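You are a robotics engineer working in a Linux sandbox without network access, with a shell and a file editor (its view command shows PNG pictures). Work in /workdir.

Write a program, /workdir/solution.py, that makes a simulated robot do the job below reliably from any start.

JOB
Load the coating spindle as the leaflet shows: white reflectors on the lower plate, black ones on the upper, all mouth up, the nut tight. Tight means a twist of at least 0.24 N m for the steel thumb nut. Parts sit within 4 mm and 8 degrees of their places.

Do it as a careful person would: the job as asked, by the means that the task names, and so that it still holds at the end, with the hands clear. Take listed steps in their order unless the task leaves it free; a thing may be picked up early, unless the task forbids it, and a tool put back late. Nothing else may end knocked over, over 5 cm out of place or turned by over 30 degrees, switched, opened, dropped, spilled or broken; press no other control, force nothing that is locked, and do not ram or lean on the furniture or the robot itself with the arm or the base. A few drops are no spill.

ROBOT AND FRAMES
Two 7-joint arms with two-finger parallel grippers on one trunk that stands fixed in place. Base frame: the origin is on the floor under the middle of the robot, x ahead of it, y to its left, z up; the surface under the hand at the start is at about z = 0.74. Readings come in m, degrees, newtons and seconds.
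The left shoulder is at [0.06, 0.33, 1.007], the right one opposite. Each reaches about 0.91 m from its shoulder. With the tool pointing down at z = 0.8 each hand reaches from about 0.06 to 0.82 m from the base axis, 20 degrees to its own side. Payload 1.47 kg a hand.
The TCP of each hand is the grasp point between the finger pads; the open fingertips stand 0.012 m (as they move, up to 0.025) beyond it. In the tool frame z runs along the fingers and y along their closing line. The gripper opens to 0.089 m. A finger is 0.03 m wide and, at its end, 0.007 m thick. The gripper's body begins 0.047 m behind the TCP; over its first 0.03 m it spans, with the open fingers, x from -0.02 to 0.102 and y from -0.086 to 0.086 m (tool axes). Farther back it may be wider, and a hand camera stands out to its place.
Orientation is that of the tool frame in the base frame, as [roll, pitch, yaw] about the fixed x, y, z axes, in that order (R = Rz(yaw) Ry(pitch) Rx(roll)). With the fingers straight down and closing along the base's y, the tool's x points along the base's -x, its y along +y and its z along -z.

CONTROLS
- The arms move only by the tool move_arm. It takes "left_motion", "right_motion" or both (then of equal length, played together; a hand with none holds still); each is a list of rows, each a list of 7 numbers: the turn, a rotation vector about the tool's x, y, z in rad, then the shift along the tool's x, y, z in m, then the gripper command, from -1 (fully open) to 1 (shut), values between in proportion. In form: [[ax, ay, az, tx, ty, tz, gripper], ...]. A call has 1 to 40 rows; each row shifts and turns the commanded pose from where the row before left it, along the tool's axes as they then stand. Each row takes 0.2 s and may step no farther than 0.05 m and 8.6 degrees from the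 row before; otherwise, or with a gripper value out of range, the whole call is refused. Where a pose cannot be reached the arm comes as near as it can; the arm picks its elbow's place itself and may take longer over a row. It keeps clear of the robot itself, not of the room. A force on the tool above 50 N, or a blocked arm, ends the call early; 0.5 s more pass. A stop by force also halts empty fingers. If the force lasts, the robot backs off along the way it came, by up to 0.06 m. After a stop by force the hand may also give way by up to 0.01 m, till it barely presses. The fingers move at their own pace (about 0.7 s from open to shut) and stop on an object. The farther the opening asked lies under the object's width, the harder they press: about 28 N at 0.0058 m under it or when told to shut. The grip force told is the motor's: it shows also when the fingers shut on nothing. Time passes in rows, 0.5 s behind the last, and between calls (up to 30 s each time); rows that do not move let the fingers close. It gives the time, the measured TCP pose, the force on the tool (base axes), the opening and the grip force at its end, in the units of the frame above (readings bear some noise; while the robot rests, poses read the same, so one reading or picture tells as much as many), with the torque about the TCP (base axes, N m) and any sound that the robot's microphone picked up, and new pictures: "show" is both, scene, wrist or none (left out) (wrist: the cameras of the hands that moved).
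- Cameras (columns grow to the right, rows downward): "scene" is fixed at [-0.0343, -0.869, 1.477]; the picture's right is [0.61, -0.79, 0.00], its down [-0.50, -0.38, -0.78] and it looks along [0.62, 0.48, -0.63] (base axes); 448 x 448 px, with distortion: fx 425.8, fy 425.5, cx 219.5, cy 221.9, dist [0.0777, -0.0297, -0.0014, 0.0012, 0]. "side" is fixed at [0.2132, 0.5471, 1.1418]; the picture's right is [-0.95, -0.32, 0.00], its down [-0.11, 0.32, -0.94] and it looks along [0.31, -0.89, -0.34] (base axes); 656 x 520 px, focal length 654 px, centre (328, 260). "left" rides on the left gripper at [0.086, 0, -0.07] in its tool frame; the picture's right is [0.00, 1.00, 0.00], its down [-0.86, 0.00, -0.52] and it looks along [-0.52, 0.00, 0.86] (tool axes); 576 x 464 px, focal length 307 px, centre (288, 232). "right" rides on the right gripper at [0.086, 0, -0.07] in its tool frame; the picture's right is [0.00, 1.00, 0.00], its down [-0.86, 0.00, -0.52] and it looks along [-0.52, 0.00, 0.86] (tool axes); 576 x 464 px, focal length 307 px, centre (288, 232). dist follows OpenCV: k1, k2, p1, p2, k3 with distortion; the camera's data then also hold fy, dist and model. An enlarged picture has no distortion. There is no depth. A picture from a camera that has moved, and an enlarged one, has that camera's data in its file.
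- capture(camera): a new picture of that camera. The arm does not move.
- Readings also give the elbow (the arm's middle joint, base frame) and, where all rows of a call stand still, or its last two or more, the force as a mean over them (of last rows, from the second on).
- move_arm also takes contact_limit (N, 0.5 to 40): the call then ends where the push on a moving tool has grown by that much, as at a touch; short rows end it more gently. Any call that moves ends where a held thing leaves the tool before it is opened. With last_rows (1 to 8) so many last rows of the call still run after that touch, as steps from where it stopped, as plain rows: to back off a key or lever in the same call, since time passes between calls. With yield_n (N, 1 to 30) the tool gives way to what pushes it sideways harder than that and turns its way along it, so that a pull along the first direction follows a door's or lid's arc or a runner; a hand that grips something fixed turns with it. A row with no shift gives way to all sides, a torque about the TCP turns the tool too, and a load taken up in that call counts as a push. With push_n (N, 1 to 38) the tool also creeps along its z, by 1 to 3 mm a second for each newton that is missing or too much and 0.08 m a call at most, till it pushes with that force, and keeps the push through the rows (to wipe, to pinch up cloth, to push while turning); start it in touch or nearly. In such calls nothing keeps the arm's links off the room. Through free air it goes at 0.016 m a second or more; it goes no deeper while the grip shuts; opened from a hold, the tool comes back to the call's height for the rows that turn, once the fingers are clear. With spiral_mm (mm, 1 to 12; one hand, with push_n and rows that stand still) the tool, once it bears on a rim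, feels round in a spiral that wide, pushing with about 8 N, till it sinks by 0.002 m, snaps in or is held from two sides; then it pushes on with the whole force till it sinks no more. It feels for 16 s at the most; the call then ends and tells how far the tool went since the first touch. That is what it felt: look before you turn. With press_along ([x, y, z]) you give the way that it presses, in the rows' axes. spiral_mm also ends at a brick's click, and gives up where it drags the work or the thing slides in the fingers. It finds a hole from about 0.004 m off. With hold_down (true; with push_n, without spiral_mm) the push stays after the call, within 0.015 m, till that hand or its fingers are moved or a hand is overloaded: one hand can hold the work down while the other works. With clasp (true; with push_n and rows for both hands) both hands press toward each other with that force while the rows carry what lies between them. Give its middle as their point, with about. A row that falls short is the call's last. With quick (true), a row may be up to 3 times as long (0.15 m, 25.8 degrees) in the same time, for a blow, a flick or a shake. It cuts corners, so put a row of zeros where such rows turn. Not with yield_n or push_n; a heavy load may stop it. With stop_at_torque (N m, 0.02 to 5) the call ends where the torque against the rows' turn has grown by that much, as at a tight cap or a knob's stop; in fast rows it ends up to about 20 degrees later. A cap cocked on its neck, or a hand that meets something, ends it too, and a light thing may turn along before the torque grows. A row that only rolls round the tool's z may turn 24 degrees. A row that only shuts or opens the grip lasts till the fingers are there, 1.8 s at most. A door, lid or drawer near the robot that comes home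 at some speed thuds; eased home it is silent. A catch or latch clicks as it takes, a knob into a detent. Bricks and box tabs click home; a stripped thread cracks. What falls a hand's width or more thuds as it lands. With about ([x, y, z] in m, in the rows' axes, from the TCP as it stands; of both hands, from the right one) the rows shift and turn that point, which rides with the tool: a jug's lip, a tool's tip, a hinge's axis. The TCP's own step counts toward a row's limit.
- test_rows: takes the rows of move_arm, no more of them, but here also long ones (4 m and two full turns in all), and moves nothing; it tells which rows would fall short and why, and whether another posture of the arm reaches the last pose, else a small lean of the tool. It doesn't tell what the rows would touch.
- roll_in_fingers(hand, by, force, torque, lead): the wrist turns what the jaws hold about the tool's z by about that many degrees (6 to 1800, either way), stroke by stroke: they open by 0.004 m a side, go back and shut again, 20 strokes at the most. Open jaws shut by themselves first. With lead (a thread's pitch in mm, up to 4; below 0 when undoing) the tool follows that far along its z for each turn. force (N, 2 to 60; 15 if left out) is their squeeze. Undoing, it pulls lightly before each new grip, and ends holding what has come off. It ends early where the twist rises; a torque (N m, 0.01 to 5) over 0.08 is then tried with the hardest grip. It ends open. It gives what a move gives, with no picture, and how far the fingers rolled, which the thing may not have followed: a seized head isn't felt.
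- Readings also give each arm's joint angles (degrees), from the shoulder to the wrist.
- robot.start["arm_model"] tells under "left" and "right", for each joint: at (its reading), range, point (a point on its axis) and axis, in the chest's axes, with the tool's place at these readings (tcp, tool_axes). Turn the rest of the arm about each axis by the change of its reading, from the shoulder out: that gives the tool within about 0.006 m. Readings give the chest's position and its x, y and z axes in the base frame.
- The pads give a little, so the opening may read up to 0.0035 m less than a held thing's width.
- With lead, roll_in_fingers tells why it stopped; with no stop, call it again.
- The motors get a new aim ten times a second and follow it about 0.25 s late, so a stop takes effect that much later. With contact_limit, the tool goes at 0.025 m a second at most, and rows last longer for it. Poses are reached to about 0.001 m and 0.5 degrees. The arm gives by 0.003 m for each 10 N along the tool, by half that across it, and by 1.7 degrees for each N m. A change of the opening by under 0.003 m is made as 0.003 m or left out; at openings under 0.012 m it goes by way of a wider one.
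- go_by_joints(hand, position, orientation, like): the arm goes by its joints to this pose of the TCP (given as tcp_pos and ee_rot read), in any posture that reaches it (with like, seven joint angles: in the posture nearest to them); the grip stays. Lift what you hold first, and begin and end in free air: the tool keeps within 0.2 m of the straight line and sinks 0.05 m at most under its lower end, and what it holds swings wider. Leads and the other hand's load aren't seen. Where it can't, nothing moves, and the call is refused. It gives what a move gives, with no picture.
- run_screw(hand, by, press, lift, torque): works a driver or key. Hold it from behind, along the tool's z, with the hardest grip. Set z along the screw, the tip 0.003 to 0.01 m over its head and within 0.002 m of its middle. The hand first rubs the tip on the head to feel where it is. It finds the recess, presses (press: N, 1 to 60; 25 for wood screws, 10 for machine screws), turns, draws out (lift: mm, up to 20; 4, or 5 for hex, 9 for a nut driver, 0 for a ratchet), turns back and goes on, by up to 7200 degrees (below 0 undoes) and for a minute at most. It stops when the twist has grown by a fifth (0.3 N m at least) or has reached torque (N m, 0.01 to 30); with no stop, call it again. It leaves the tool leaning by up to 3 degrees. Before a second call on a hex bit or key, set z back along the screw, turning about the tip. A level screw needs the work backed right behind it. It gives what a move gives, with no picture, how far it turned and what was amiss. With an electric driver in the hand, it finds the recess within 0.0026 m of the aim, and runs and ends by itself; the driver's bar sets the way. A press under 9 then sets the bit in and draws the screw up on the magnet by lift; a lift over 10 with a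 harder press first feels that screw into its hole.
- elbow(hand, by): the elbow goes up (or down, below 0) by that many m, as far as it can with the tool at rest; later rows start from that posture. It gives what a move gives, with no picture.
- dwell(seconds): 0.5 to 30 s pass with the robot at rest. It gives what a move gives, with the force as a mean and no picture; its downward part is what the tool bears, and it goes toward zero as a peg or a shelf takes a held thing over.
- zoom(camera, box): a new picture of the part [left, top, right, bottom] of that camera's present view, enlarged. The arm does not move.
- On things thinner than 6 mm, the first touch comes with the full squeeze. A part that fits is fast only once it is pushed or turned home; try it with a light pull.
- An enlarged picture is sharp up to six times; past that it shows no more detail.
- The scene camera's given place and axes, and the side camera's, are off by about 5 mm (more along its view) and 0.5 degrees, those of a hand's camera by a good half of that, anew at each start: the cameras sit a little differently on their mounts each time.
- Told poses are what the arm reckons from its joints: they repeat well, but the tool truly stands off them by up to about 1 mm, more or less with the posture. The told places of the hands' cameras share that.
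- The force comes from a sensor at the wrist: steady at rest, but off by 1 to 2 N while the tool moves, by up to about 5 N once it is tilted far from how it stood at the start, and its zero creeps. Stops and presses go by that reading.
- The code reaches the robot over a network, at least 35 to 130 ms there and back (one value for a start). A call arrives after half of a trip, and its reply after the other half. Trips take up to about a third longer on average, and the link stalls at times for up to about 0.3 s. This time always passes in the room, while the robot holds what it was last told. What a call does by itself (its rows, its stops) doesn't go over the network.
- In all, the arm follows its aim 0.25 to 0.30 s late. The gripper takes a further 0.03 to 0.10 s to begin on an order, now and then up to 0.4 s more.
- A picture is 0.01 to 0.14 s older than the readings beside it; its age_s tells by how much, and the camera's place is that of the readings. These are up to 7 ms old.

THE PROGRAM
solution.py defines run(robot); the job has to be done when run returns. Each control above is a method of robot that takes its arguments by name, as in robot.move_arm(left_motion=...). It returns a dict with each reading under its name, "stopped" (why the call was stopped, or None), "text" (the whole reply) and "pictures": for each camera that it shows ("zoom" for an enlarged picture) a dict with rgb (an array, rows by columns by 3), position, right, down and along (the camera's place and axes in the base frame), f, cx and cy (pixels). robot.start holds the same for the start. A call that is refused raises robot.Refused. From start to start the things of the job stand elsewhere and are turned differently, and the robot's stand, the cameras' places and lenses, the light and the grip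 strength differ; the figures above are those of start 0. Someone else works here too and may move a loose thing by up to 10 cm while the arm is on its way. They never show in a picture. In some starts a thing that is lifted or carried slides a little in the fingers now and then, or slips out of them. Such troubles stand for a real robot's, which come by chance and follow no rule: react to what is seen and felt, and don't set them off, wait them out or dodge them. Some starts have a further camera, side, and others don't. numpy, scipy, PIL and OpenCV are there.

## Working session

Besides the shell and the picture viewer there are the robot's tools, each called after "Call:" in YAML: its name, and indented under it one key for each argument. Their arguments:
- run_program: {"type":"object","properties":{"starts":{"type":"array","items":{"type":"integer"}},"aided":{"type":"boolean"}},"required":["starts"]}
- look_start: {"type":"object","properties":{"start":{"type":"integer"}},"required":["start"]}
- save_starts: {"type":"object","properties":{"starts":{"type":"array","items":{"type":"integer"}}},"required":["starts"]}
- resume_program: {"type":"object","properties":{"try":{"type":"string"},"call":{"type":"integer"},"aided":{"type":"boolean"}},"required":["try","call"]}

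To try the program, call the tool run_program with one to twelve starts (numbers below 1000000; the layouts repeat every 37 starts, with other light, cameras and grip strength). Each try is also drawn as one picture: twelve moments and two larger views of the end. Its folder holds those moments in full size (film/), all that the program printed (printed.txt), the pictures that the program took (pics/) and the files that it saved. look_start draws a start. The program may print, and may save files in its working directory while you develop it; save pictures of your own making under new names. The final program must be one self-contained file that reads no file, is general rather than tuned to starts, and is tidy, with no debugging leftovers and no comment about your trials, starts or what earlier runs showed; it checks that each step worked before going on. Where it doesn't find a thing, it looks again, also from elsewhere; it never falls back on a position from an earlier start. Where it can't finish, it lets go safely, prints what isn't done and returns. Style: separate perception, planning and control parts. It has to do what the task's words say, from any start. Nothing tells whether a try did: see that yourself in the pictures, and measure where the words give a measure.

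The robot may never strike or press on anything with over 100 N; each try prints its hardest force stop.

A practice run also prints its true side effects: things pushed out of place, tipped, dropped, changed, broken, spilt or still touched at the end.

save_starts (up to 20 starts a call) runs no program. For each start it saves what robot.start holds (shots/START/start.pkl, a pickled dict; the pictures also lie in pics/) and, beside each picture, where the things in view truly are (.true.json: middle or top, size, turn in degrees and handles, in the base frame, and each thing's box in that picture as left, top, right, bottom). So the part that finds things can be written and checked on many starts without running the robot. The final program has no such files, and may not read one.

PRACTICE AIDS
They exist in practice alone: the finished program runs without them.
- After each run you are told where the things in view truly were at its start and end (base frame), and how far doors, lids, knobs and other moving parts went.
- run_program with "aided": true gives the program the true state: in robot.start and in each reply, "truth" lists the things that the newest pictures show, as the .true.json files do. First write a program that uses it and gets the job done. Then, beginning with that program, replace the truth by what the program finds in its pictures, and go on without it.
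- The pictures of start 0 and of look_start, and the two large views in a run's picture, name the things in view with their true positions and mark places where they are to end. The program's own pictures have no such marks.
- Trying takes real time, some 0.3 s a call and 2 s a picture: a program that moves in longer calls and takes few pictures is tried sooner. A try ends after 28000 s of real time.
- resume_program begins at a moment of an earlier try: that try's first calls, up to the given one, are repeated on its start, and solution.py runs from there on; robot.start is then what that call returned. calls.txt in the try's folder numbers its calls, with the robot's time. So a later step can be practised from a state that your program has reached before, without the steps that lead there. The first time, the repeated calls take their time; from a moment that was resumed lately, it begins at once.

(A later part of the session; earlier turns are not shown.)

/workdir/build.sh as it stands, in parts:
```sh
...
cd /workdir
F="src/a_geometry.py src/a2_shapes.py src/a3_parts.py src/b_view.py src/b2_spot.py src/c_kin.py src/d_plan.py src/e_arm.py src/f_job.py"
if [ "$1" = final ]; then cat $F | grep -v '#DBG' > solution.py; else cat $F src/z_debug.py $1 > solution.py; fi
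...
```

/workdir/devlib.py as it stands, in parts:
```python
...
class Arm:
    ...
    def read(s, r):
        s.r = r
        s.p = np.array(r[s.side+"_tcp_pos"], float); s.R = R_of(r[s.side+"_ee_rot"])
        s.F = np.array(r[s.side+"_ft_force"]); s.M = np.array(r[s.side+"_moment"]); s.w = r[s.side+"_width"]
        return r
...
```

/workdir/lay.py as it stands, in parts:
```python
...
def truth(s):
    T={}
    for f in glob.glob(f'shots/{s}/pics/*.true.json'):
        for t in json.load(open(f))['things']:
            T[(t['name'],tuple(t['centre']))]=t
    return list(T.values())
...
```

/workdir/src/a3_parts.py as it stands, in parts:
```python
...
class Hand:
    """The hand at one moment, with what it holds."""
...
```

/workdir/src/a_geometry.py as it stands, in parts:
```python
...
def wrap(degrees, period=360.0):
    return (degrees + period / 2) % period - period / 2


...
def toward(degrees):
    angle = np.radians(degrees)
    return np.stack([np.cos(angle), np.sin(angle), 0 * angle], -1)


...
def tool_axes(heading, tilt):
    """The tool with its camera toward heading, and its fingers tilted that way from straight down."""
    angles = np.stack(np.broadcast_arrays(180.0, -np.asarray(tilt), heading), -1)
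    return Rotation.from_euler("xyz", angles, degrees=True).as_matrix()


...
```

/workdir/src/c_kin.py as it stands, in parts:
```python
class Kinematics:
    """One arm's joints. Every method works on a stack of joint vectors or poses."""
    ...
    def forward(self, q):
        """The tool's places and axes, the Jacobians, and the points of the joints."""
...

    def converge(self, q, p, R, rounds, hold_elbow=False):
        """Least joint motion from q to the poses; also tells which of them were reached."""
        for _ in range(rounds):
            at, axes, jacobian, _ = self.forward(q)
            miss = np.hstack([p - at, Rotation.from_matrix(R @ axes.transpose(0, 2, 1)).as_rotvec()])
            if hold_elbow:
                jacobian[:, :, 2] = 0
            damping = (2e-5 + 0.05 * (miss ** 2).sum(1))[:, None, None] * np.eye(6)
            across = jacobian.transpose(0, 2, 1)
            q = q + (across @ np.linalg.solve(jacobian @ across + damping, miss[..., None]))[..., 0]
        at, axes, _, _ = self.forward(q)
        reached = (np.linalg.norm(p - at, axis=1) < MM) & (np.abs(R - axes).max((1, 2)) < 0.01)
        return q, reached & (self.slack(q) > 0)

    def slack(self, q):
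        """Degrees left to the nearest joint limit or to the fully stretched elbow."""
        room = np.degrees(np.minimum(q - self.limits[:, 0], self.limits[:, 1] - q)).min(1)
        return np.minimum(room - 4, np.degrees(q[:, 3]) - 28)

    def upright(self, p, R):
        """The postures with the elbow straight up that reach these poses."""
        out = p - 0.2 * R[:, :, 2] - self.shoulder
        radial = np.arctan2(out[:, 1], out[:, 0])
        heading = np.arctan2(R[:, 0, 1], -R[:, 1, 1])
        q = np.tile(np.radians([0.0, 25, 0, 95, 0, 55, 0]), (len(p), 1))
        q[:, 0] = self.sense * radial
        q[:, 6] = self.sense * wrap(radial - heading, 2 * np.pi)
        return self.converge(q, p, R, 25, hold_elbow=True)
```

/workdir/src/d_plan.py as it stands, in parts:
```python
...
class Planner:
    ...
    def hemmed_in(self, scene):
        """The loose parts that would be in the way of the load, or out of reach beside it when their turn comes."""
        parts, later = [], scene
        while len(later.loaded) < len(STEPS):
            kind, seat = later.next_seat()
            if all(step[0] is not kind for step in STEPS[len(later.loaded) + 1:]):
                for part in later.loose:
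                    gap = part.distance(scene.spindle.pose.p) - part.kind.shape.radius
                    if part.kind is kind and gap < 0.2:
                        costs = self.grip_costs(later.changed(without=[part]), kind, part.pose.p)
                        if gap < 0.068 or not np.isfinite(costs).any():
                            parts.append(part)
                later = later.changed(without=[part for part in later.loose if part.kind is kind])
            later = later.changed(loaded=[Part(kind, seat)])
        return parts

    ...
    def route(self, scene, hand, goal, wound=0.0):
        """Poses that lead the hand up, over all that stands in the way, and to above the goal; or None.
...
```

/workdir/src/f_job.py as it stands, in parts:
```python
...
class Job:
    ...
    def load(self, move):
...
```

```bash
cd /workdir
cat t_plan.py lay.py; grep -E "seated|held|mark|seen|shaft" runs/013_start0/log.txt | grep -v view | awk '{print $3, $(NF-1), $NF}' | tr '\n' ';'
```

```text
import pickle,sys,time,lay
for f in "a_geometry a2_shapes a3_parts b_view b2_spot c_kin d_plan".split(): exec(open(f'src/{f}.py').read())
NAME={'spindle':'coating spindle','tier plate':'tier plate','brass spacer':'brass spacer','white reflector':'white raw reflector','black reflector':'black raw reflector','shield disc':'shield disc','lot ring':'lot ring','thumb nut':'steel thumb nut'}
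KIND={NAME[k.name]:k for k in KINDS}
for s in map(int,sys.argv[1:]):
    T=lay.truth(s); st=pickle.load(open(f'shots/{s}/start.pkl','rb'))
    sc=Scene(0.74)
    P=[Part(KIND[t['name']],Frame(np.r_[t['centre'][:2],0.74],turn('z',t['yaw']))) for t in T if t['name'] in KIND]
    sp=[p for p in P if p.kind is SPINDLE]
    if not sp:
        best=max([(min(p.distance(np.array([x,y,0]))-p.kind.shape.radius for p in P),x,y) for x in (0.61,0.66) for y in (-0.34,-0.39,-0.44)])
        sp=[Part(SPINDLE,Frame(np.array([best[1],best[2],0.74])))]; P+=sp
    if len(P)<16: print(s,'incomplete',len(P))
    sc.spindle=sp[0]; sc.loose=[p for p in P if p.kind is not SPINDLE]; sc.leaflet=Frame(sp[0].pose.p+[0.187,0,0])
    pl=Planner(Kinematics(st,'right')); t0=time.time()
    cur=Frame(np.array([0.5,-0.33,1.0]),tool_axes(0,30)); out=[]
    def go(goal,w,held=None,scene=None):
        global cur
        q=pl.kinematics.upright(cur.p[None],cur.R[None])[0][0]
        r=pl.route(scene or sc,Hand(cur,w,held),goal); cur=goal
        return '' if r else '!'
    def do(m):
        global sc
        k=m.part.kind; w=k.grip[0]*MM
        g=grip_pose(k,m.part.pose.p,m.pick_heading,m.tilt); a=go(g.shifted(HOVER*UP),w+0.014)
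        globals()['cur']=g
        sc=sc.changed(without=[m.part]); e=grip_pose(k,m.to.p,m.place_heading,m.tilt)
        b=go(e.shifted(0.02*UP),w,m.part); globals()['cur']=e
        if m.loads: sc=sc.changed(loaded=[Part(k,m.to)])
        else: sc.loose=sc.loose+[Part(k,m.to)]
        out.append(f"{'' if m.loads else 'R:'}{k.name.split()[0][:3]}{a}{m.tilt:.0f}{b}({m.cost:.0f})")
    for p in pl.hemmed_in(sc):
        m=pl.set_aside(sc,p)
        if m: out.append('H'); do(m)
        else: out.append('HX'+p.kind.name)
    for i in range(25):
        if len(sc.loaded)==15: break
        m=pl.next_move(sc)
        if not m: out.append('FAIL '+sc.next_seat()[0].name+str([p.pose.p[:2] for p in sc.loose if p.kind is sc.next_seat()[0]])); break
        do(m)
    print(s,f'{time.time()-t0:.0f}s',' '.join(out),flush=True)
import json,glob,numpy as np,cv2
def truth(s):
    T={}
    for f in glob.glob(f'shots/{s}/pics/*.true.json'):
        for t in json.load(open(f))['things']:
            T[(t['name'],tuple(t['centre']))]=t
    return list(T.values())
if __name__=="__main__":
  W=np.full((5*290,8*230,3),200,np.uint8)
  from collections import defaultdict
  A=defaultdict(list)
  for s in range(37):
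    T=truth(s); ox,oy=(s%8)*230,(s//8)*290
    print(s,len(T),[(t['name'],t['centre'],t['yaw'],t['size']) for t in T if t['name'] in('coating spindle','leaflet')], set((t['tilt'],t['foot_top_z'][0]) for t in T))
    for t in T:
        A[t['name']].append(t['centre'][:2]+t['size'])
        x,y=t['centre'][:2]; c={'tie':(90,90,90),'bra':(0,100,200),'whi':(255,255,255),'bla':(0,0,0),'shi':(0,150,0),'lot':(0,255,255),'ste':(0,0,255),'coa':(255,0,0),'lea':(255,0,255)}[t['name'][:3]]
        cv2.circle(W,(int(ox+(x-0.2)*270),int(oy+(0.2-y)*270)),int(min(t['size'][:2])/2*270),c,-1 if t['name']!='leaflet' else 1)
    cv2.rectangle(W,(ox,oy),(ox+230,oy+290),(0,0,0)); cv2.putText(W,str(s),(ox+3,oy+15),0,0.5,(0,0,0))
  cv2.imwrite('m.png',W)
  for k,v in A.items():
    v=np.array(v); print(k,len(v),v.min(0),v.max(0), 'reachR',np.hypot(v[:,0]-.06,v[:,1]+.33).max().round(3))
shaft yaw 0.08;shaft yaw 0.50;shaft yaw 0.06;shaft yaw 0.08;seen -0.34] 0.61;held 0.52 288;seated ] 0.56;seen 0.71] 0.57;held 0.75 85;mark 0.61 48;seated -87.97] 0.45;seen -1.12] 0.58;held 0.61 156;mark 0.65 62;seated -29.19] 0.54;seen -0.19] 0.56;held 0.62 168;mark 0.64 60;seated -104.5] 0.58;seen ] 0.62;held 0.60 166;mark 0.68 62;seated 46.59] 0.53;seen 0.85] 0.62;held 0.62 165;mark 0.69 62;seated 15.08] 0.55;seen 0.89] 0.58;held 0.55 226;mark 0.54 48;seated -0.71] 0.51;seen -6.21] 0.64;held 0.63 76;mark 0.74 48;seated -132.94] 0.57;seen -2.83] 0.43;held 0.61 169;mark 0.68 62;seated ] 0.42;seen -0.98] 0.43;held 0.60 154;mark 0.72 62;seated -35.08] 0.49;seen 2.24] 0.44;held 0.66 159;mark 0.70 62;seated -15.88] 0.45;seen 1.74] 0.45;held 0.65 167;mark 0.65 60;seated -59.53] 0.44;seen ] 0.55;held 0.61 123;mark 0.67 48;seated 32.82] 0.62;seen -0.76] 0.70;held 0.65 101;mark 0.74 48;seated 27.77] 0.62;seen -1.69] 0.59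;held 0.57 77;mark 0.64 48;
```

```bash
cd /workdir && python3 - <<'EOF'
import lay, numpy as np
R={'tier plate':74,'brass spacer':12,'white raw reflector':26.4,'black raw reflector':26.4,'shield disc':45,'lot ring':17,'steel thumb nut':16}
for s in range(37):
    T=lay.truth(s); sp=[t for t in T if t['name']=='coating spindle']; lf=[t for t in T if t['name']=='leaflet']
    if not sp: print(s,'no spindle'); continue
    c=np.array(sp[0]['centre'][:2])
    g=sorted((round(np.linalg.norm(np.array(t['centre'][:2])-c)*1000-R[t['name']]),t['name'][:9]) for t in T if t['name'] in R)
    P=[t for t in T if t['name'] in R]
    mg=min(np.linalg.norm(np.array(a['centre'][:2])-b['centre'][:2])*1000-R[a['name']]-R[b['name']] for a in P for b in P if a is not b)
    print(s,c,sp[0]['yaw'],lf and lf[0]['centre'][:2],g[:3],'min gap',round(mg))
EOF
```

```text
0 [ 0.66 -0.39] -90.0 [] [(102, 'tier plat'), (132, 'brass spa'), (133, 'brass spa')] min gap 42
1 [ 0.66 -0.34] -90.0 [] [(97, 'black raw'), (110, 'tier plat'), (113, 'white raw')] min gap 28
2 [ 0.61 -0.34] -90.0 [] [(104, 'tier plat'), (122, 'tier plat'), (128, 'black raw')] min gap 27
3 no spindle
4 no spindle
5 [ 0.61 -0.34] -90.0 [] [(94, 'black raw'), (107, 'black raw'), (112, 'tier plat')] min gap 25
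6 [ 0.66 -0.39] -90.0 [] [(96, 'tier plat'), (123, 'white raw'), (144, 'tier plat')] min gap 28
7 no spindle
8 [ 0.61 -0.39] -90.0 [] [(103, 'black raw'), (103, 'tier plat'), (119, 'brass spa')] min gap 31
9 no spindle
10 [ 0.61 -0.34] -90.0 [] [(94, 'black raw'), (113, 'tier plat'), (116, 'tier plat')] min gap 27
11 [ 0.61 -0.44] -90.0 [] [(110, 'tier plat'), (130, 'brass spa'), (131, 'tier plat')] min gap 33
12 [ 0.61 -0.39] -90.0 [] [(91, 'black raw'), (92, 'steel thu'), (127, 'tier plat')] min gap 27
13 [ 0.61 -0.39] -90.0 [] [(91, 'tier plat'), (107, 'white raw'), (116, 'white raw')] min gap 32
14 [ 0.66 -0.39] -90.0 [] [(87, 'black raw'), (99, 'black raw'), (125, 'tier plat')] min gap 30
15 [ 0.61 -0.44] -90.0 [] [(96, 'brass spa'), (125, 'tier plat'), (135, 'tier plat')] min gap 35
16 [ 0.66 -0.34] -90.0 [] [(102, 'black raw'), (121, 'brass spa'), (143, 'tier plat')] min gap 42
17 [ 0.66 -0.34] -90.0 [] [(108, 'steel thu'), (112, 'brass spa'), (113, 'brass spa')] min gap 24
18 [ 0.66 -0.34] -90.0 [] [(92, 'tier plat'), (97, 'brass spa'), (125, 'tier plat')] min gap 34
19 [ 0.61 -0.39] -90.0 [] [(99, 'black raw'), (125, 'tier plat'), (130, 'black raw')] min gap 25
20 [ 0.66 -0.34] -90.0 [] [(106, 'brass spa'), (114, 'tier plat'), (117, 'white raw')] min gap 36
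21 no spindle
22 [ 0.66 -0.34] -90.0 [] [(80, 'steel thu'), (94, 'tier plat'), (99, 'black raw')] min gap 25
23 [ 0.66 -0.34] -90.0 [] [(92, 'white raw'), (102, 'white raw'), (120, 'black raw')] min gap 27
24 [ 0.61 -0.39] -90.0 [] [(110, 'black raw'), (114, 'tier plat'), (117, 'white raw')] min gap 28
25 [ 0.66 -0.34] -90.0 [] [(103, 'white raw'), (111, 'brass spa'), (112, 'brass spa')] min gap 28
26 [ 0.61 -0.44] -90.0 [] [(96, 'white raw'), (99, 'black raw'), (109, 'brass spa')] min gap 39
27 [ 0.61 -0.44] -90.0 [] [(88, 'black raw'), (98, 'brass spa'), (102, 'steel thu')] min gap 33
28 [ 0.61 -0.39] -90.0 [] [(100, 'black raw'), (125, 'tier plat'), (130, 'tier plat')] min gap 35
29 [ 0.66 -0.34] -90.0 [] [(97, 'lot ring'), (102, 'tier plat'), (111, 'brass spa')] min gap 33
30 [ 0.66 -0.39] -90.0 [] [(125, 'tier plat'), (127, 'brass spa'), (133, 'white raw')] min gap 37
31 [ 0.61 -0.44] -90.0 [] [(113, 'tier plat'), (124, 'tier plat'), (126, 'black raw')] min gap 48
32 [ 0.61 -0.34] -90.0 [] [(107, 'black raw'), (119, 'brass spa'), (125, 'tier plat')] min gap 40
33 [ 0.61 -0.44] -90.0 [] [(100, 'brass spa'), (117, 'white raw'), (121, 'white raw')] min gap 25
34 no spindle
35 [ 0.66 -0.34] -90.0 [] [(95, 'black raw'), (109, 'brass spa'), (116, 'tier plat')] min gap 48
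36 [ 0.66 -0.34] -90.0 [] [(132, 'white raw'), (141, 'tier plat'), (148, 'brass spa')] min gap 47
```

```bash
cd /workdir && sed -i 's/if gap < 0.068 or/if gap < 0.086 or/' src/d_plan.py && sed -i "s/        r=pl.route(scene or sc,Hand(cur,w,held),goal); cur=goal/        r=pl.route(scene or sc,Hand(cur,w,held),goal)\n        if not r: print('NOROUTE',pl.polar(cur).round(2),pl.polar(goal).round(2)); pickle.dump((cur.p,cur.R,goal.p,goal.R),open('nr.pkl','wb'))\n        cur=goal/" t_plan.py && time python3 t_plan.py 19 29
```

```text
NOROUTE [  0.55  -5.89   0.8  -32.11  35.  ] [  0.53 -25.     0.83  -5.    44.  ]
19 4s tie35(9) bra!44(9) whi0(2) whi0(2) whi0(2) whi0(3) tie15(6) bra0(6) bla0(2) bla0(2) bla0(2) bla0(2) shi15(6) lot0(6) thu0(6)
NOROUTE [ 0.6  -0.95  0.88  0.95  0.  ] [ 0.49  4.11  0.83 -4.11 44.  ]
29 4s tie35(9) bra35(9) whi0(2) whi0(2) whi0(2) whi0(3) tie15(6) bra0(6) bla0(2) bla0(2) bla0(2) bla15(2) shi0(6) lot!44(9) R:thu25(2) thu0(6)
real	0m8.592s
user	0m8.367s
sys	0m0.328s
```

```bash
cd /workdir && cat > t_nr.py <<'EOF'
import pickle,sys
for f in "a_geometry a2_shapes a3_parts b_view b2_spot c_kin d_plan".split(): exec(open(f'src/{f}.py').read())
np.set_printoptions(precision=0, suppress=True, linewidth=200)
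st=pickle.load(open(f'shots/29/start.pkl','rb')); K=Kinematics(st,'right')
print(np.degrees(K.limits))
for tilt in (25,35,44,52):
  for z in (0.77,0.83,0.9,0.97):
    out=np.arange(0.40,0.9,0.05)
    p=K.shoulder+out[:,None]*toward(0*out); p[:,2]=z
    q,ok=K.upright(p,tool_axes(0*out+8,tilt))
    print(tilt,z,' '.join(f"{np.degrees(a[5]):4.0f}/{np.degrees(a[3]):3.0f}/{np.degrees(a[4]):4.0f}{' ' if o else 'X'}" for a,o in zip(q,ok)))
EOF
python3 t_nr.py
```

```text
[[-175.  175.]
 [-116.  118.]
 [-175.  175.]
 [  -3.  181.]
 [-175.  175.]
 [ -95.  178.]
 [-175.  175.]]
25 0.77   -1/144/ 120    -1/139/  97    -0/134/  72     2/128/  47     5/119/  28    10/107/  18    16/ 93/  12    24/ 76/   9    36/ 51/   6    29/ 67/   6X
25 0.83    1/160/  39     2/151/  34     5/142/  27     8/131/  21    12/120/  16    16/108/  12    22/ 94/   9    30/ 77/   7    41/ 52/   6    53/ 25/   4X
25 0.9   17/160/  12    16/150/  12    16/140/  12    18/130/  11    21/119/  10    25/106/   8    31/ 92/   7    37/ 75/   6    49/ 48/   5    49/ 47/   5X
25 0.97   32/153/   7    29/145/   8    29/135/   8    30/125/   7    32/114/   7    35/102/   6    40/ 87/   6    47/ 69/   5    62/ 32/   4   105/-65/   3X
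35 0.77  -37/165/ -15   -31/156/ -17   -26/146/ -20     2/117/ 126     1/111/ 103     1/105/  76     3/ 97/  49     8/ 85/  28    16/ 66/  16    42/ 10/   7X
35 0.83    1/148/ 136     0/140/ 125    -0/133/ 109     0/126/  90     1/120/  68     3/112/  47     7/101/  31    13/ 87/  20    21/ 69/  14    38/ 29/   8 
35 0.9    2/165/  39     1/155/  46     2/145/  45     4/135/  38     6/125/  31    10/114/  24    14/102/  18    20/ 87/  14    28/ 68/  11    49/ 20/   7X
35 0.97   18/162/  15    15/153/  17    14/144/  18    14/134/  18    16/123/  17    19/112/  15    23/ 99/  13    28/ 83/  11    36/ 63/   9    55/ 19/   6X
44 0.77  -56/166/ -14   -49/158/ -14   -43/149/ -15   -36/139/ -17   -30/128/ -20   -24/116/ -25     2/ 89/ 111     2/ 81/  81     5/ 69/  48    14/ 46/  22 
44 0.83  -41/171/ -20   -37/161/ -20   -32/152/ -21   -28/141/ -24     3/112/ 131     2/104/ 112     2/ 96/  87     3/ 88/  61     7/ 75/  36    17/ 52/  19 
44 0.9   -0/153/ 131     1/143/ 128     1/135/ 121     1/127/ 109     1/120/  93     2/112/  74     3/104/  55     7/ 92/  38    12/ 77/  25    22/ 53/  16 
44 0.97    5/167/  33     2/157/  46     1/146/  53     2/136/  52     4/127/  46     6/117/  38     9/105/  30    13/ 92/  23    20/ 75/  17    30/ 49/  12 
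52 0.77  -73/165/ -14   -65/157/ -14   -57/149/ -14   -50/139/ -15   -44/129/ -16   -37/118/ -18   -30/106/ -22   -23/ 91/ -31     3/ 63/  96     5/ 47/  52 
52 0.83  -60/171/ -17   -54/162/ -16   -48/153/ -17   -42/143/ -18   -37/133/ -19   -31/122/ -22     5/ 92/ 134     3/ 81/ 112     3/ 71/  81     6/ 56/  45 
52 0.9  -39/174/ -30   -37/165/ -26   -35/155/ -25   -31/145/ -26   -27/134/ -29     4/106/ 127     2/ 97/ 109     2/ 88/  85     4/ 77/  59    10/ 61/  34 
52 0.97   -3/157/ 115    -0/146/ 122     1/137/ 121     1/128/ 115     1/120/ 104     1/112/  90     2/103/  73     4/ 93/  55     8/ 80/  38    15/ 60/  24 
```

```bash
cd /workdir && cp -r src src_v1 && python3 - <<'EOF'
s=open('src/c_kin.py').read()
old=s[s.index("    def converge("):s.index("    def slack(")]
s=s.replace(old,'')
old=s[s.index("    def upright("):]
new='''    def upright(self, p, R):
        """The postures that reach these poses with the elbow up and the forearm little rolled, and which ones do."""
        out = p - 0.2 * R[:, :, 2] - self.shoulder
        radial = np.arctan2(out[:, 1], out[:, 0])
        heading = np.arctan2(R[:, 0, 1], -R[:, 1, 1])
        q = np.tile(np.radians([0.0, 25, 0, 95, 0, 55, 0]), (len(p), 1))
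        q[:, 0] = self.sense * radial
        q[:, 6] = self.sense * wrap(radial - heading, 2 * np.pi)
        for strength in [1.0] * 8 + [0.1] * 5 + [0.01] * 5 + [0.0] * 5:
            at, axes, jacobian, _ = self.forward(q)
            miss = np.hstack([p - at, Rotation.from_matrix(R @ axes.transpose(0, 2, 1)).as_rotvec()])
            pull, across = strength * np.array([0, 0, 0.02, 0, 0.002, 0, 0]), jacobian.transpose(0, 2, 1)
            damping = (2e-5 + 0.05 * (miss ** 2).sum(1))[:, None, None] * np.eye(7) + np.diag(pull)
            q = q + np.linalg.solve(across @ jacobian + damping, across @ miss[..., None] - (pull * q)[..., None])[..., 0]
        at, axes, _, _ = self.forward(q)
        reached = (np.linalg.norm(p - at, axis=1) < MM) & (np.abs(R - axes).max((1, 2)) < 0.01)
        return q, reached & (self.slack(q) > 0)
'''
s=s.replace(old,new)
open('src/c_kin.py','w').write(s)
EOF
sed -i 's|/{np.degrees(a\[3\]):3.0f}/|/{np.degrees(a[2]):3.0f}/|' t_nr.py; python3 t_nr.py | tail -16; sed -i 's/0\*out+8/0*out+35/' t_nr.py;  python3 t_nr.py | tail -16
```

```text
25 0.77  -16/  2/ -25   -11/  6/ -28    -7/ 12/ -14    -2/ 10/  10     4/  5/  14     9/  3/  11    16/  2/   9    24/  1/   7    36/  1/   5    36/  1/   4X
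25 0.83    1/ -3/  38     2/  1/  34     5/  2/  25     8/  2/  18    12/  2/  13    16/  1/  10    22/  1/   8    30/  1/   6    41/  1/   5    57/  2/   2X
25 0.9   17/ -1/  11    16/ -1/  12    16/ -0/  12    18/  0/  11    21/  1/   9    25/  1/   8    30/  1/   7    37/  1/   5    49/  0/   4    46/  2/   3X
25 0.97   32/ -1/   7    29/ -0/   7    29/ -0/   8    30/  0/   7    32/  0/   7    35/  0/   6    40/  0/   6    47/  0/   5    62/  0/   4    30/  3/   2X
35 0.77  -37/  1/ -15   -31/  1/ -16   -26/  2/ -18   -20/  3/ -21   -14/  6/ -22    -8/ 10/ -11    -1/  9/   9     6/  5/  14    16/  2/  12    38/  4/   4X
35 0.83  -22/ -0/ -34   -19/  1/ -35   -15/  5/ -39   -10/ 13/ -33    -6/ 17/  -7    -0/ 10/  21     5/  5/  18    12/  3/  14    20/  2/  11    44/  1/   7X
35 0.9    1/ -6/  28     1/ -4/  42     2/ -0/  44     4/  2/  38     6/  3/  28     9/  3/  21    14/  2/  15    19/  2/  12    27/  1/   9    46/  2/   5X
35 0.97   18/ -2/  13    15/ -2/  16    14/ -1/  18    14/ -0/  18    16/  1/  16    19/  1/  14    23/  1/  12    28/  1/  10    36/  1/   8    64/  2/   3X
44 0.77  -56/  0/ -13   -49/  1/ -14   -42/  1/ -15   -36/  1/ -16   -30/  2/ -18   -24/  3/ -21   -16/  6/ -24    -9/ 12/ -13     0/  9/  16    14/  3/  16 
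44 0.83  -41/  0/ -20   -37/  1/ -20   -32/  1/ -21   -28/  2/ -22   -23/  3/ -25   -17/  6/ -28   -10/ 12/ -20    -4/ 13/   6     5/  6/  20    16/  3/  15 
44 0.9  -23/ -3/ -54   -22/ -1/ -47   -20/  1/ -47   -17/  4/ -53   -11/ 18/ -45    -7/ 22/ -13    -0/ 10/  36     5/  6/  24    12/  4/  18    22/  2/  13 
44 0.97    4/ -5/  22     0/ -7/  34     1/ -4/  50     2/ -1/  52     4/  2/  45     5/  3/  35     8/  3/  26    13/  3/  19    19/  2/  14    30/  1/  11 
52 0.77  -73/  0/ -14   -65/  0/ -14   -57/  0/ -14   -50/  1/ -14   -44/  1/ -16   -37/  1/ -17   -30/  2/ -20   -22/  4/ -25   -12/ 12/ -25     1/ 10/  30 
52 0.83  -60/  0/ -17   -54/  0/ -16   -48/  1/ -17   -42/  1/ -17   -37/  1/ -19   -31/  2/ -21   -25/  3/ -25   -17/  7/ -29    -9/ 15/ -14     3/  8/  26 
52 0.9  -39/ -1/ -30   -37/ -0/ -26   -35/  0/ -25   -31/  1/ -26   -27/  2/ -28   -22/  3/ -32   -16/  8/ -35   -10/ 16/ -20    -2/ 13/  23     8/  5/  23 
52 0.97  -12/-18/  20   -17/-27/ -32   -22/ -1/ -57   -21/  1/ -57   -18/  4/ -65   -10/ 26/ -44     1/  6/  69     1/  8/  42     6/  6/  27    15/  3/  18 
25 0.77   13/  1/  83    14/  2/  74    14/  3/  64    16/  4/  53    18/  4/  42    22/  4/  34    28/  4/  28    36/  3/  23    60/  2/  16X   64/  9/   6X
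25 0.83   17/ -1/  54    18/  0/  52    20/  1/  47    22/  2/  41    24/  3/  35    28/  3/  30    33/  3/  25    41/  2/  21    65/  2/  15X   62/  7/   9X
25 0.9   28/ -2/  33    28/ -1/  34    29/  0/  33    30/  1/  31    33/  1/  28    36/  2/  25    41/  2/  22    48/  2/  19    67/  7/  10X   78/  6/   8X
25 0.97   41/ -2/  24    39/ -1/  25    39/ -0/  25    40/  0/  25    42/  1/  23    45/  1/  21    50/  1/  19    58/  1/  17    60/ 13/   5X  106/  7/   5X
35 0.77   21/ -0/ 106    20/  0/ 101    20/  1/  94    19/  3/  86    19/  4/  75    19/  5/  64    22/  6/  52    26/  5/  42    35/  4/  33    24/ 13/  21X
35 0.83   20/ -0/  84    20/  0/  82    20/  1/  77    21/  2/  71    21/  3/  63    23/  4/  55    26/  4/  46    31/  4/  38    39/  4/  31    44/ 15/  11X
35 0.9   25/ -3/  57    25/ -1/  59    25/ -0/  58    26/  1/  55    27/  2/  50    29/  3/  45    32/  3/  39    37/  3/  33    45/  3/  28    53/  8/  17X
35 0.97   35/ -3/  40    33/ -2/  42    33/ -1/  43    33/  0/  43    34/  1/  41    36/  2/  37    39/  2/  34    44/  2/  29    54/  2/  25    72/ 11/  11X
44 0.77   32/ -0/ 115    30/  0/ 113    28/  0/ 109    27/  1/ 104    25/  2/  97    24/  4/  88    23/  5/  77    24/  6/  65    28/  6/  51    46/ 11/  25X
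44 0.83   28/ -0/ 101    27/  0/ 100    27/  1/  97    26/  1/  93    25/  2/  87    25/  4/  79    25/  5/  69    27/  5/  59    31/  5/  48    39/ 15/  25X
44 0.9   28/ -2/  78    27/ -1/  81    27/ -0/  80    27/  1/  77    27/  2/  73    27/  3/  67    28/  4/  60    31/  4/  52    36/  4/  43    47/ 14/  21X
44 0.97   33/ -4/  57    31/ -2/  62    31/ -1/  63    31/ -0/  63    31/  1/  60    32/  2/  56    33/  3/  51    36/  3/  45    42/  4/  38    53/  8/  25X
52 0.77   43/  0/ 119    40/  0/ 118    38/  1/ 117    36/  1/ 114    33/  2/ 109    31/  3/ 104    28/  4/  95    27/  6/  84    28/  7/  70    37/  9/  44X
52 0.83   38/ -0/ 109    36/  0/ 109    35/  0/ 108    33/  1/ 106    32/  2/ 102    30/  3/  96    28/  4/  88    28/  5/  78    29/  6/  66    47/  4/  41X
52 0.9   34/ -1/  93    33/ -0/  95    33/  0/  95    32/  1/  94    31/  1/  90    30/  2/  85    30/  4/  79    30/  5/  70    32/  5/  60    52/  4/  37X
52 0.97   35/ -3/  74    34/ -2/  78    33/ -1/  80    32/ -0/  80    32/  1/  78    32/  2/  74    32/  3/  69    33/  4/  62    36/  5/  53    55/  4/  36X
```

```bash
cd /workdir && (python3 t_plan.py $(seq 0 18) > p1.txt & python3 t_plan.py $(seq 19 36) > p2.txt; wait; cat p1.txt p2.txt)
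```

```text
0 5s tie35(9) bra35(9) whi0(2) whi15(2) whi0(2) whi0(2) tie15(6) bra0(6) bla0(2) bla0(2) bla0(2) bla15(2) shi0(6) lot0(6) thu0(6)
1 5s H R:bla15(1) tie35(9) bra35(9) whi0(2) whi0(2) whi0(2) whi44(12) tie15(6) bra0(6) bla0(2) bla0(2) bla0(2) bla0(2) shi0(6) lot15(7) R:thu15(1) thu0(6)
2 4s tie35(9) bra35(10) whi0(2) whi0(2) whi0(2) whi0(2) tie15(6) bra0(6) bla0(2) bla0(2) bla0(2) bla0(2) shi0(6) lot0(6) R:thu15(0) thu0(6)
3 5s tie35(9) bra35(10) whi0(2) whi0(2) whi0(2) whi0(2) tie15(6) bra0(7) bla0(2) bla0(2) bla0(2) bla0(2) shi0(6) lot0(6) R:thu25(2) thu0(6)
4 4s tie35(9) bra35(10) whi0(2) whi0(2) whi0(2) whi0(2) tie15(6) bra0(6) bla0(2) bla0(2) bla0(2) bla0(2) shi0(6) lot0(6) thu0(6)
5 4s tie35(9) bra35(10) whi0(2) whi0(2) whi0(2) whi15(2) tie15(6) bra0(6) bla0(2) bla0(2) bla0(2) bla15(3) shi0(6) lot0(6) thu0(6)
6 5s tie35(9) bra35(9) whi0(2) whi15(2) whi0(2) whi44(7) tie15(6) bra0(6) bla0(2) bla0(2) bla0(2) bla15(2) shi0(6) lot0(6) thu0(6)
7 5s tie35(9) bra35(9) whi0(2) whi0(2) whi0(2) whi0(2) tie15(6) bra0(6) bla0(2) bla0(2) bla0(2) bla15(2) shi0(6) lot15(6) R:thu35(4) thu0(6)
8 5s tie35(9) bra35(10) whi0(2) whi0(2) whi0(2) whi0(2) tie15(6) bra0(6) bla0(2) bla0(2) bla0(2) bla0(2) shi25(7) lot0(6) thu0(6)
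9 5s tie35(9) bra44(9) whi0(2) whi0(2) whi15(4) whi44(7) tie15(6) bra0(6) bla0(2) bla0(2) bla0(2) bla0(2) shi0(6) lot0(6) thu0(6)
10 5s tie35(9) bra35(10) whi0(2) whi0(2) whi0(2) whi0(2) tie15(6) bra0(6) bla0(2) bla0(2) bla0(2) bla0(2) shi0(6) lot15(6) thu0(7)
11 4s tie35(9) bra35(9) whi0(2) whi0(2) whi0(2) whi0(3) tie15(6) bra0(6) bla0(2) bla0(2) bla0(2) bla0(2) shi0(6) lot0(6) R:thu15(0) thu0(6)
12 5s tie35(9) bra44(9) whi0(2) whi0(2) whi0(2) whi0(2) tie25(7) bra0(6) bla0(2) bla0(2) bla0(2) bla0(2) shi0(6) lot0(6) R:thu44(6) thu0(6)
13 4s tie35(9) bra44(10) whi0(2) whi0(2) whi0(2) whi15(3) tie15(6) bra0(6) bla0(2) bla0(2) bla0(2) bla0(3) shi15(6) lot0(6) thu0(6)
14 4s H R:bla15(1) tie35(9) bra35(9) whi0(2) whi0(2) whi0(2) whi25(3) tie15(6) bra0(6) bla0(2) bla0(2) bla15(3) bla0(2) shi0(6) lot0(6) R:thu35(3) thu0(6)
15 4s tie35(9) bra35(9) whi0(2) whi0(2) whi0(2) whi35(6) tie15(6) bra0(6) bla0(2) bla0(2) bla0(2) bla0(2) shi0(6) lot0(6) thu0(6)
16 4s tie35(9) bra35(9) whi0(2) whi0(2) whi0(2) whi25(3) tie15(6) bra0(6) bla0(2) bla15(2) bla0(2) bla0(2) shi0(6) lot0(6) thu0(6)
17 4s tie35(9) bra35(9) whi0(2) whi0(2) whi0(2) whi0(2) tie15(6) bra0(6) bla0(2) bla0(2) bla0(2) bla15(2) shi0(6) lot35(8) R:thu52(8) thu0(6)
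18 4s tie35(9) bra35(10) whi0(2) whi0(2) whi0(2) whi15(2) tie15(6) bra0(8) bla0(2) bla0(2) bla0(2) bla15(2) shi0(6) lot0(6) R:thu15(1) thu0(6)
19 4s tie35(9) bra44(9) whi0(2) whi0(2) whi0(2) whi0(3) tie15(6) bra0(6) bla0(2) bla0(2) bla0(2) bla0(2) shi15(6) lot0(6) thu0(6)
20 4s tie35(9) bra35(9) whi0(2) whi0(2) whi0(2) whi44(6) tie15(6) bra0(6) bla0(2) bla0(2) bla0(2) bla35(4) shi0(6) lot0(6) R:thu15(0) thu0(6)
21 4s tie35(9) bra35(9) whi0(2) whi0(2) whi0(2) whi25(3) tie15(6) bra0(6) bla0(2) bla0(2) bla0(2) bla15(2) shi0(6) lot0(6) R:thu52(12) thu0(6)
22 4s H R:thu0(0) tie35(9) bra35(9) whi0(2) whi0(2) whi0(2) whi44(7) tie15(6) bra15(7) bla0(2) bla0(2) bla0(2) bla0(2) shi0(6) lot0(6) thu0(6)
23 5s tie35(9) bra35(9) whi0(2) whi15(2) whi0(2) whi0(2) tie15(6) bra0(6) bla0(2) bla0(2) bla0(2) bla0(2) shi0(6) lot0(6) R:thu25(2) thu0(6)
24 5s tie35(9) bra44(9) whi0(2) whi0(2) whi0(2) whi0(2) tie15(6) bra0(6) bla0(2) bla0(2) bla0(2) bla0(2) shi0(6) lot0(6) R:thu25(2) thu0(6)
25 4s tie35(9) bra35(9) whi0(2) whi0(2) whi0(2) whi0(2) tie15(6) bra0(6) bla0(2) bla0(2) bla0(2) bla35(4) shi0(6) lot0(6) thu0(6)
26 5s tie35(9) bra35(9) whi0(2) whi0(2) whi0(2) whi0(2) tie15(6) bra0(6) bla0(2) bla15(3) bla0(2) bla15(2) shi0(6) lot25(8) thu0(6)
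NOROUTE [  0.56 -11.32   0.9   -3.68  15.  ] [ 0.44 -8.18  0.83 -6.82 35.  ]
27 5s tie35(9) bra35(10) whi0(2) whi0(2) whi0(2) whi0(2) tie15(6) bra15(7) bla0(2) bla0(2) bla0(2) bla25(3) shi0(6) lot15(6) R:thu!35(4) thu0(6)
28 4s tie35(9) bra44(9) whi0(2) whi0(2) whi0(2) whi15(2) tie15(6) bra0(6) bla0(2) bla0(2) bla0(2) bla0(2) shi0(6) lot0(6) R:thu15(0) thu0(6)
NOROUTE [ 0.6  -0.95  0.88  0.95  0.  ] [ 0.49  4.11  0.83 -4.11 44.  ]
29 4s tie35(9) bra35(9) whi0(2) whi0(2) whi0(2) whi0(3) tie15(6) bra0(6) bla0(2) bla0(2) bla0(2) bla15(2) shi0(6) lot!44(9) R:thu25(2) thu0(6)
30 4s tie35(9) bra35(9) whi0(2) whi0(2) whi0(2) whi0(2) tie15(6) bra0(6) bla0(2) bla0(2) bla0(2) bla0(3) shi0(6) lot15(6) R:thu25(2) thu0(6)
31 5s tie35(9) bra35(9) whi0(2) whi0(3) whi0(2) whi0(2) tie15(6) bra0(6) bla0(2) bla0(2) bla0(2) bla0(2) shi0(6) lot0(6) R:thu52(12) thu0(6)
32 5s tie35(9) bra35(9) whi0(2) whi0(2) whi0(2) whi0(3) tie15(6) bra15(7) bla0(2) bla0(2) bla0(2) bla0(2) shi0(6) lot0(6) thu0(6)
33 5s tie35(9) bra35(9) whi0(2) whi0(2) whi0(3) whi0(2) tie15(6) bra0(6) bla0(2) bla0(2) bla0(2) bla0(2) shi0(6) lot0(6) thu0(6)
34 5s tie35(9) bra44(9) whi0(2) whi0(2) whi25(3) whi0(2) tie15(6) bra15(8) bla0(2) bla0(2) bla0(2) bla0(2) shi0(6) lot25(7) thu0(6)
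35 5s tie35(9) bra35(9) whi0(2) whi0(2) whi0(2) whi15(2) tie15(6) bra0(9) bla0(2) bla0(2) bla0(2) bla0(2) shi0(6) lot15(6) R:thu44(5) thu0(6)
36 5s tie35(9) bra35(9) whi0(2) whi0(2) whi0(2) whi0(2) tie15(6) bra0(6) bla0(2) bla0(2) bla0(2) bla15(2) shi0(6) lot0(6) thu0(6)
```

```bash
cd /workdir && cat > t_nr.py <<'EOF'
import sys
sys.argv=['x',sys.argv[1]]
src=open('t_plan.py').read().replace("if not r: print('NOROUTE'","if not r: diag(scene or sc,Hand(cur,w,held),goal)\n        if not r: print('NOROUTE'")
def diag(scene,hand,goal):
    np.set_printoptions(precision=0, suppress=True, linewidth=200)
    orig=pl.postures
    def spy(scene,p,R):
        q,reached,lift=orig(scene,p,R)
        d=np.abs(np.diff(q[3:],axis=0)).max(1)
        print('  n',len(p),'top',p[:,2].max().round(3),'unreached',np.flatnonzero(~reached),'lift',lift.max().round(3),'jump',d.max().round(2),d.argmax(), np.degrees(q[3:][d.argmax():d.argmax()+2]).tolist() if 0 else '', np.degrees(q[3:][d.argmax()]),np.degrees(q[3:][d.argmax()+1]))
        return q,reached,lift
    pl.postures=spy; pl.route(scene,hand,goal); pl.postures=orig
exec(src)
EOF
python3 t_nr.py 27; python3 t_nr.py 29
```

```text
  n 12 top 0.931 unreached [] lift -0.136 jump 1.24 7  [-18.  -8.   3. 155. -40.  -0.  40.] [  3.   3.  -1. 159.  31. -19. -15.]
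  n 29 top 0.937 unreached [] lift -0.136 jump 1.38 24  [-19.  -7.   4. 154. -48.  -1.  48.] [  3.   3.  -1. 159.  31. -19. -15.]
  n 29 top 0.937 unreached [] lift -0.136 jump 1.39 24  [-19.  -7.   4. 154. -48.  -1.  48.] [  3.   3.  -1. 159.  31. -19. -15.]
  n 29 top 0.937 unreached [] lift -0.136 jump 1.38 24  [-19.  -7.   4. 154. -48.  -1.  47.] [  3.   3.  -1. 159.  31. -19. -15.]
  n 33 top 0.937 unreached [] lift -0.136 jump 1.39 28  [-19.  -7.   4. 154. -48.  -1.  48.] [  3.   3.  -1. 159.  31. -19. -15.]
  n 13 top 0.936 unreached [] lift -0.136 jump 1.31 8  [-18.  -7.   3. 154. -44.  -1.  44.] [  3.   3.  -1. 159.  31. -19. -15.]
  n 13 top 0.936 unreached [] lift -0.136 jump 1.32 8  [-18.  -7.   3. 154. -44.  -0.  45.] [  3.   3.  -1. 159.  31. -19. -15.]
  n 13 top 0.936 unreached [] lift -0.136 jump 1.3 8  [-18.  -7.   3. 154. -43.  -1.  43.] [  3.   3.  -1. 159.  31. -19. -15.]
  n 16 top 0.936 unreached [] lift -0.136 jump 1.32 11  [-18.  -7.   3. 154. -44.  -0.  45.] [  3.   3.  -1. 159.  31. -19. -15.]
  n 43 top 0.937 unreached [] lift -0.136 jump 1.44 38  [-20.  -7.   4. 154. -51.  -1.  51.] [  3.   3.  -1. 159.  31. -19. -15.]
  n 43 top 0.937 unreached [] lift -0.136 jump 1.44 38  [-20.  -7.   4. 153. -52.  -1.  51.] [  3.   3.  -1. 159.  31. -19. -15.]
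  n 43 top 0.937 unreached [] lift -0.136 jump 1.43 38  [-20.  -7.   4. 154. -51.  -1.  50.] [  3.   3.  -1. 159.  31. -19. -15.]
  n 47 top 0.937 unreached [] lift -0.136 jump 1.44 42  [-20.  -7.   4. 153. -52.  -1.  51.] [  3.   3.  -1. 159.  31. -19. -15.]
NOROUTE [  1. -11.   1.  -4.  15.] [ 0. -8.  1. -7. 35.]
27 5s tie35(9) bra35(10) whi0(2) whi0(2) whi0(2) whi0(2) tie15(6) bra15(7) bla0(2) bla0(2) bla0(2) bla25(3) shi0(6) lot15(6) R:thu!35(4) thu0(6)
  n 12 top 0.932 unreached [] lift -0.128 jump 1.33 6  [ -3.   3.  -2. 143. -51.  -4.  47.] [ 12.   4.  -1. 151.  26. -16. -16.]
  n 21 top 0.936 unreached [] lift -0.128 jump 1.48 14  [  1.   3.  -1. 143. -28.  -1.  28.] [ 44.   5. -29. 143.  57.  -8. -43.]
  n 21 top 0.936 unreached [] lift -0.128 jump 1.58 14  [  0.   3.  -1. 142. -31.  -0.  31.] [ 48.   6. -33. 142.  59.  -8. -45.]
  n 21 top 0.936 unreached [] lift -0.128 jump 1.37 14  [  1.   3.  -1. 143. -25.  -1.  25.] [ 40.   5. -26. 144.  53.  -9. -40.]
  n 27 top 0.931 unreached [] lift -0.128 jump 1.58 20  [  1.   3.  -1. 142. -31.  -0.  31.] [ 48.   6. -33. 142.  59.  -8. -45.]
  n 17 top 0.932 unreached [] lift -0.128 jump 1.08 10  [  1.   1.  -0. 145. -19.   1.  19.] [ 60.   5. -47. 146.  43.  -7. -31.]
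  n 17 top 0.932 unreached [] lift -0.128 jump 1.53 11  [ -4.   3.  -2. 142. -68.  -4.  64.] [ 11.   6.  -1. 152.  20. -19. -11.]
  n 17 top 0.932 unreached [] lift -0.128 jump 0.96 10  [  2.   1.  -0. 145. -15.   1.  16.] [ 56.   4. -44. 147.  40.  -7. -28.]
  n 23 top 0.909 unreached [] lift -0.121 jump 1.53 17  [ -4.   3.  -2. 142. -68.  -4.  64.] [ 11.   6.  -1. 152.  20. -19. -11.]
  n 36 top 0.936 unreached [ 9 10 11 12 13 14 15] lift -0.128 jump 1.69 29  [ -2.   4.  -3. 140. -59.  -4.  55.] [ 16.   5.  -3. 147.  38. -13. -27.]
  n 36 top 0.936 unreached [ 9 10 11 12 13 14 15] lift -0.128 jump 1.75 29  [ -2.   4.  -2. 140. -60.  -3.  57.] [ 17.   5.  -3. 146.  40. -13. -29.]
  n 36 top 0.936 unreached [ 9 10 11 12 13 14 15] lift -0.128 jump 1.68 29  [ -2.   4.  -3. 140. -57.  -4.  53.] [ 16.   4.  -3. 147.  39. -13. -29.]
  n 42 top 0.933 unreached [10 11 12 13 14 15 16 17 18 19 20 21] lift -0.063 jump 1.89 35  [ -2.   4.  -2. 140. -59.  -3.  56.] [ 20.   4.  -5. 145.  50. -12. -37.]
NOROUTE [ 1. -1.  1.  1.  0.] [ 0.  4.  1. -4. 44.]
29 4s tie35(9) bra35(9) whi0(2) whi0(2) whi0(2) whi0(3) tie15(6) bra0(6) bla0(2) bla0(2) bla0(2) bla15(2) shi0(6) lot!44(9) R:thu25(2) thu0(6)
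```

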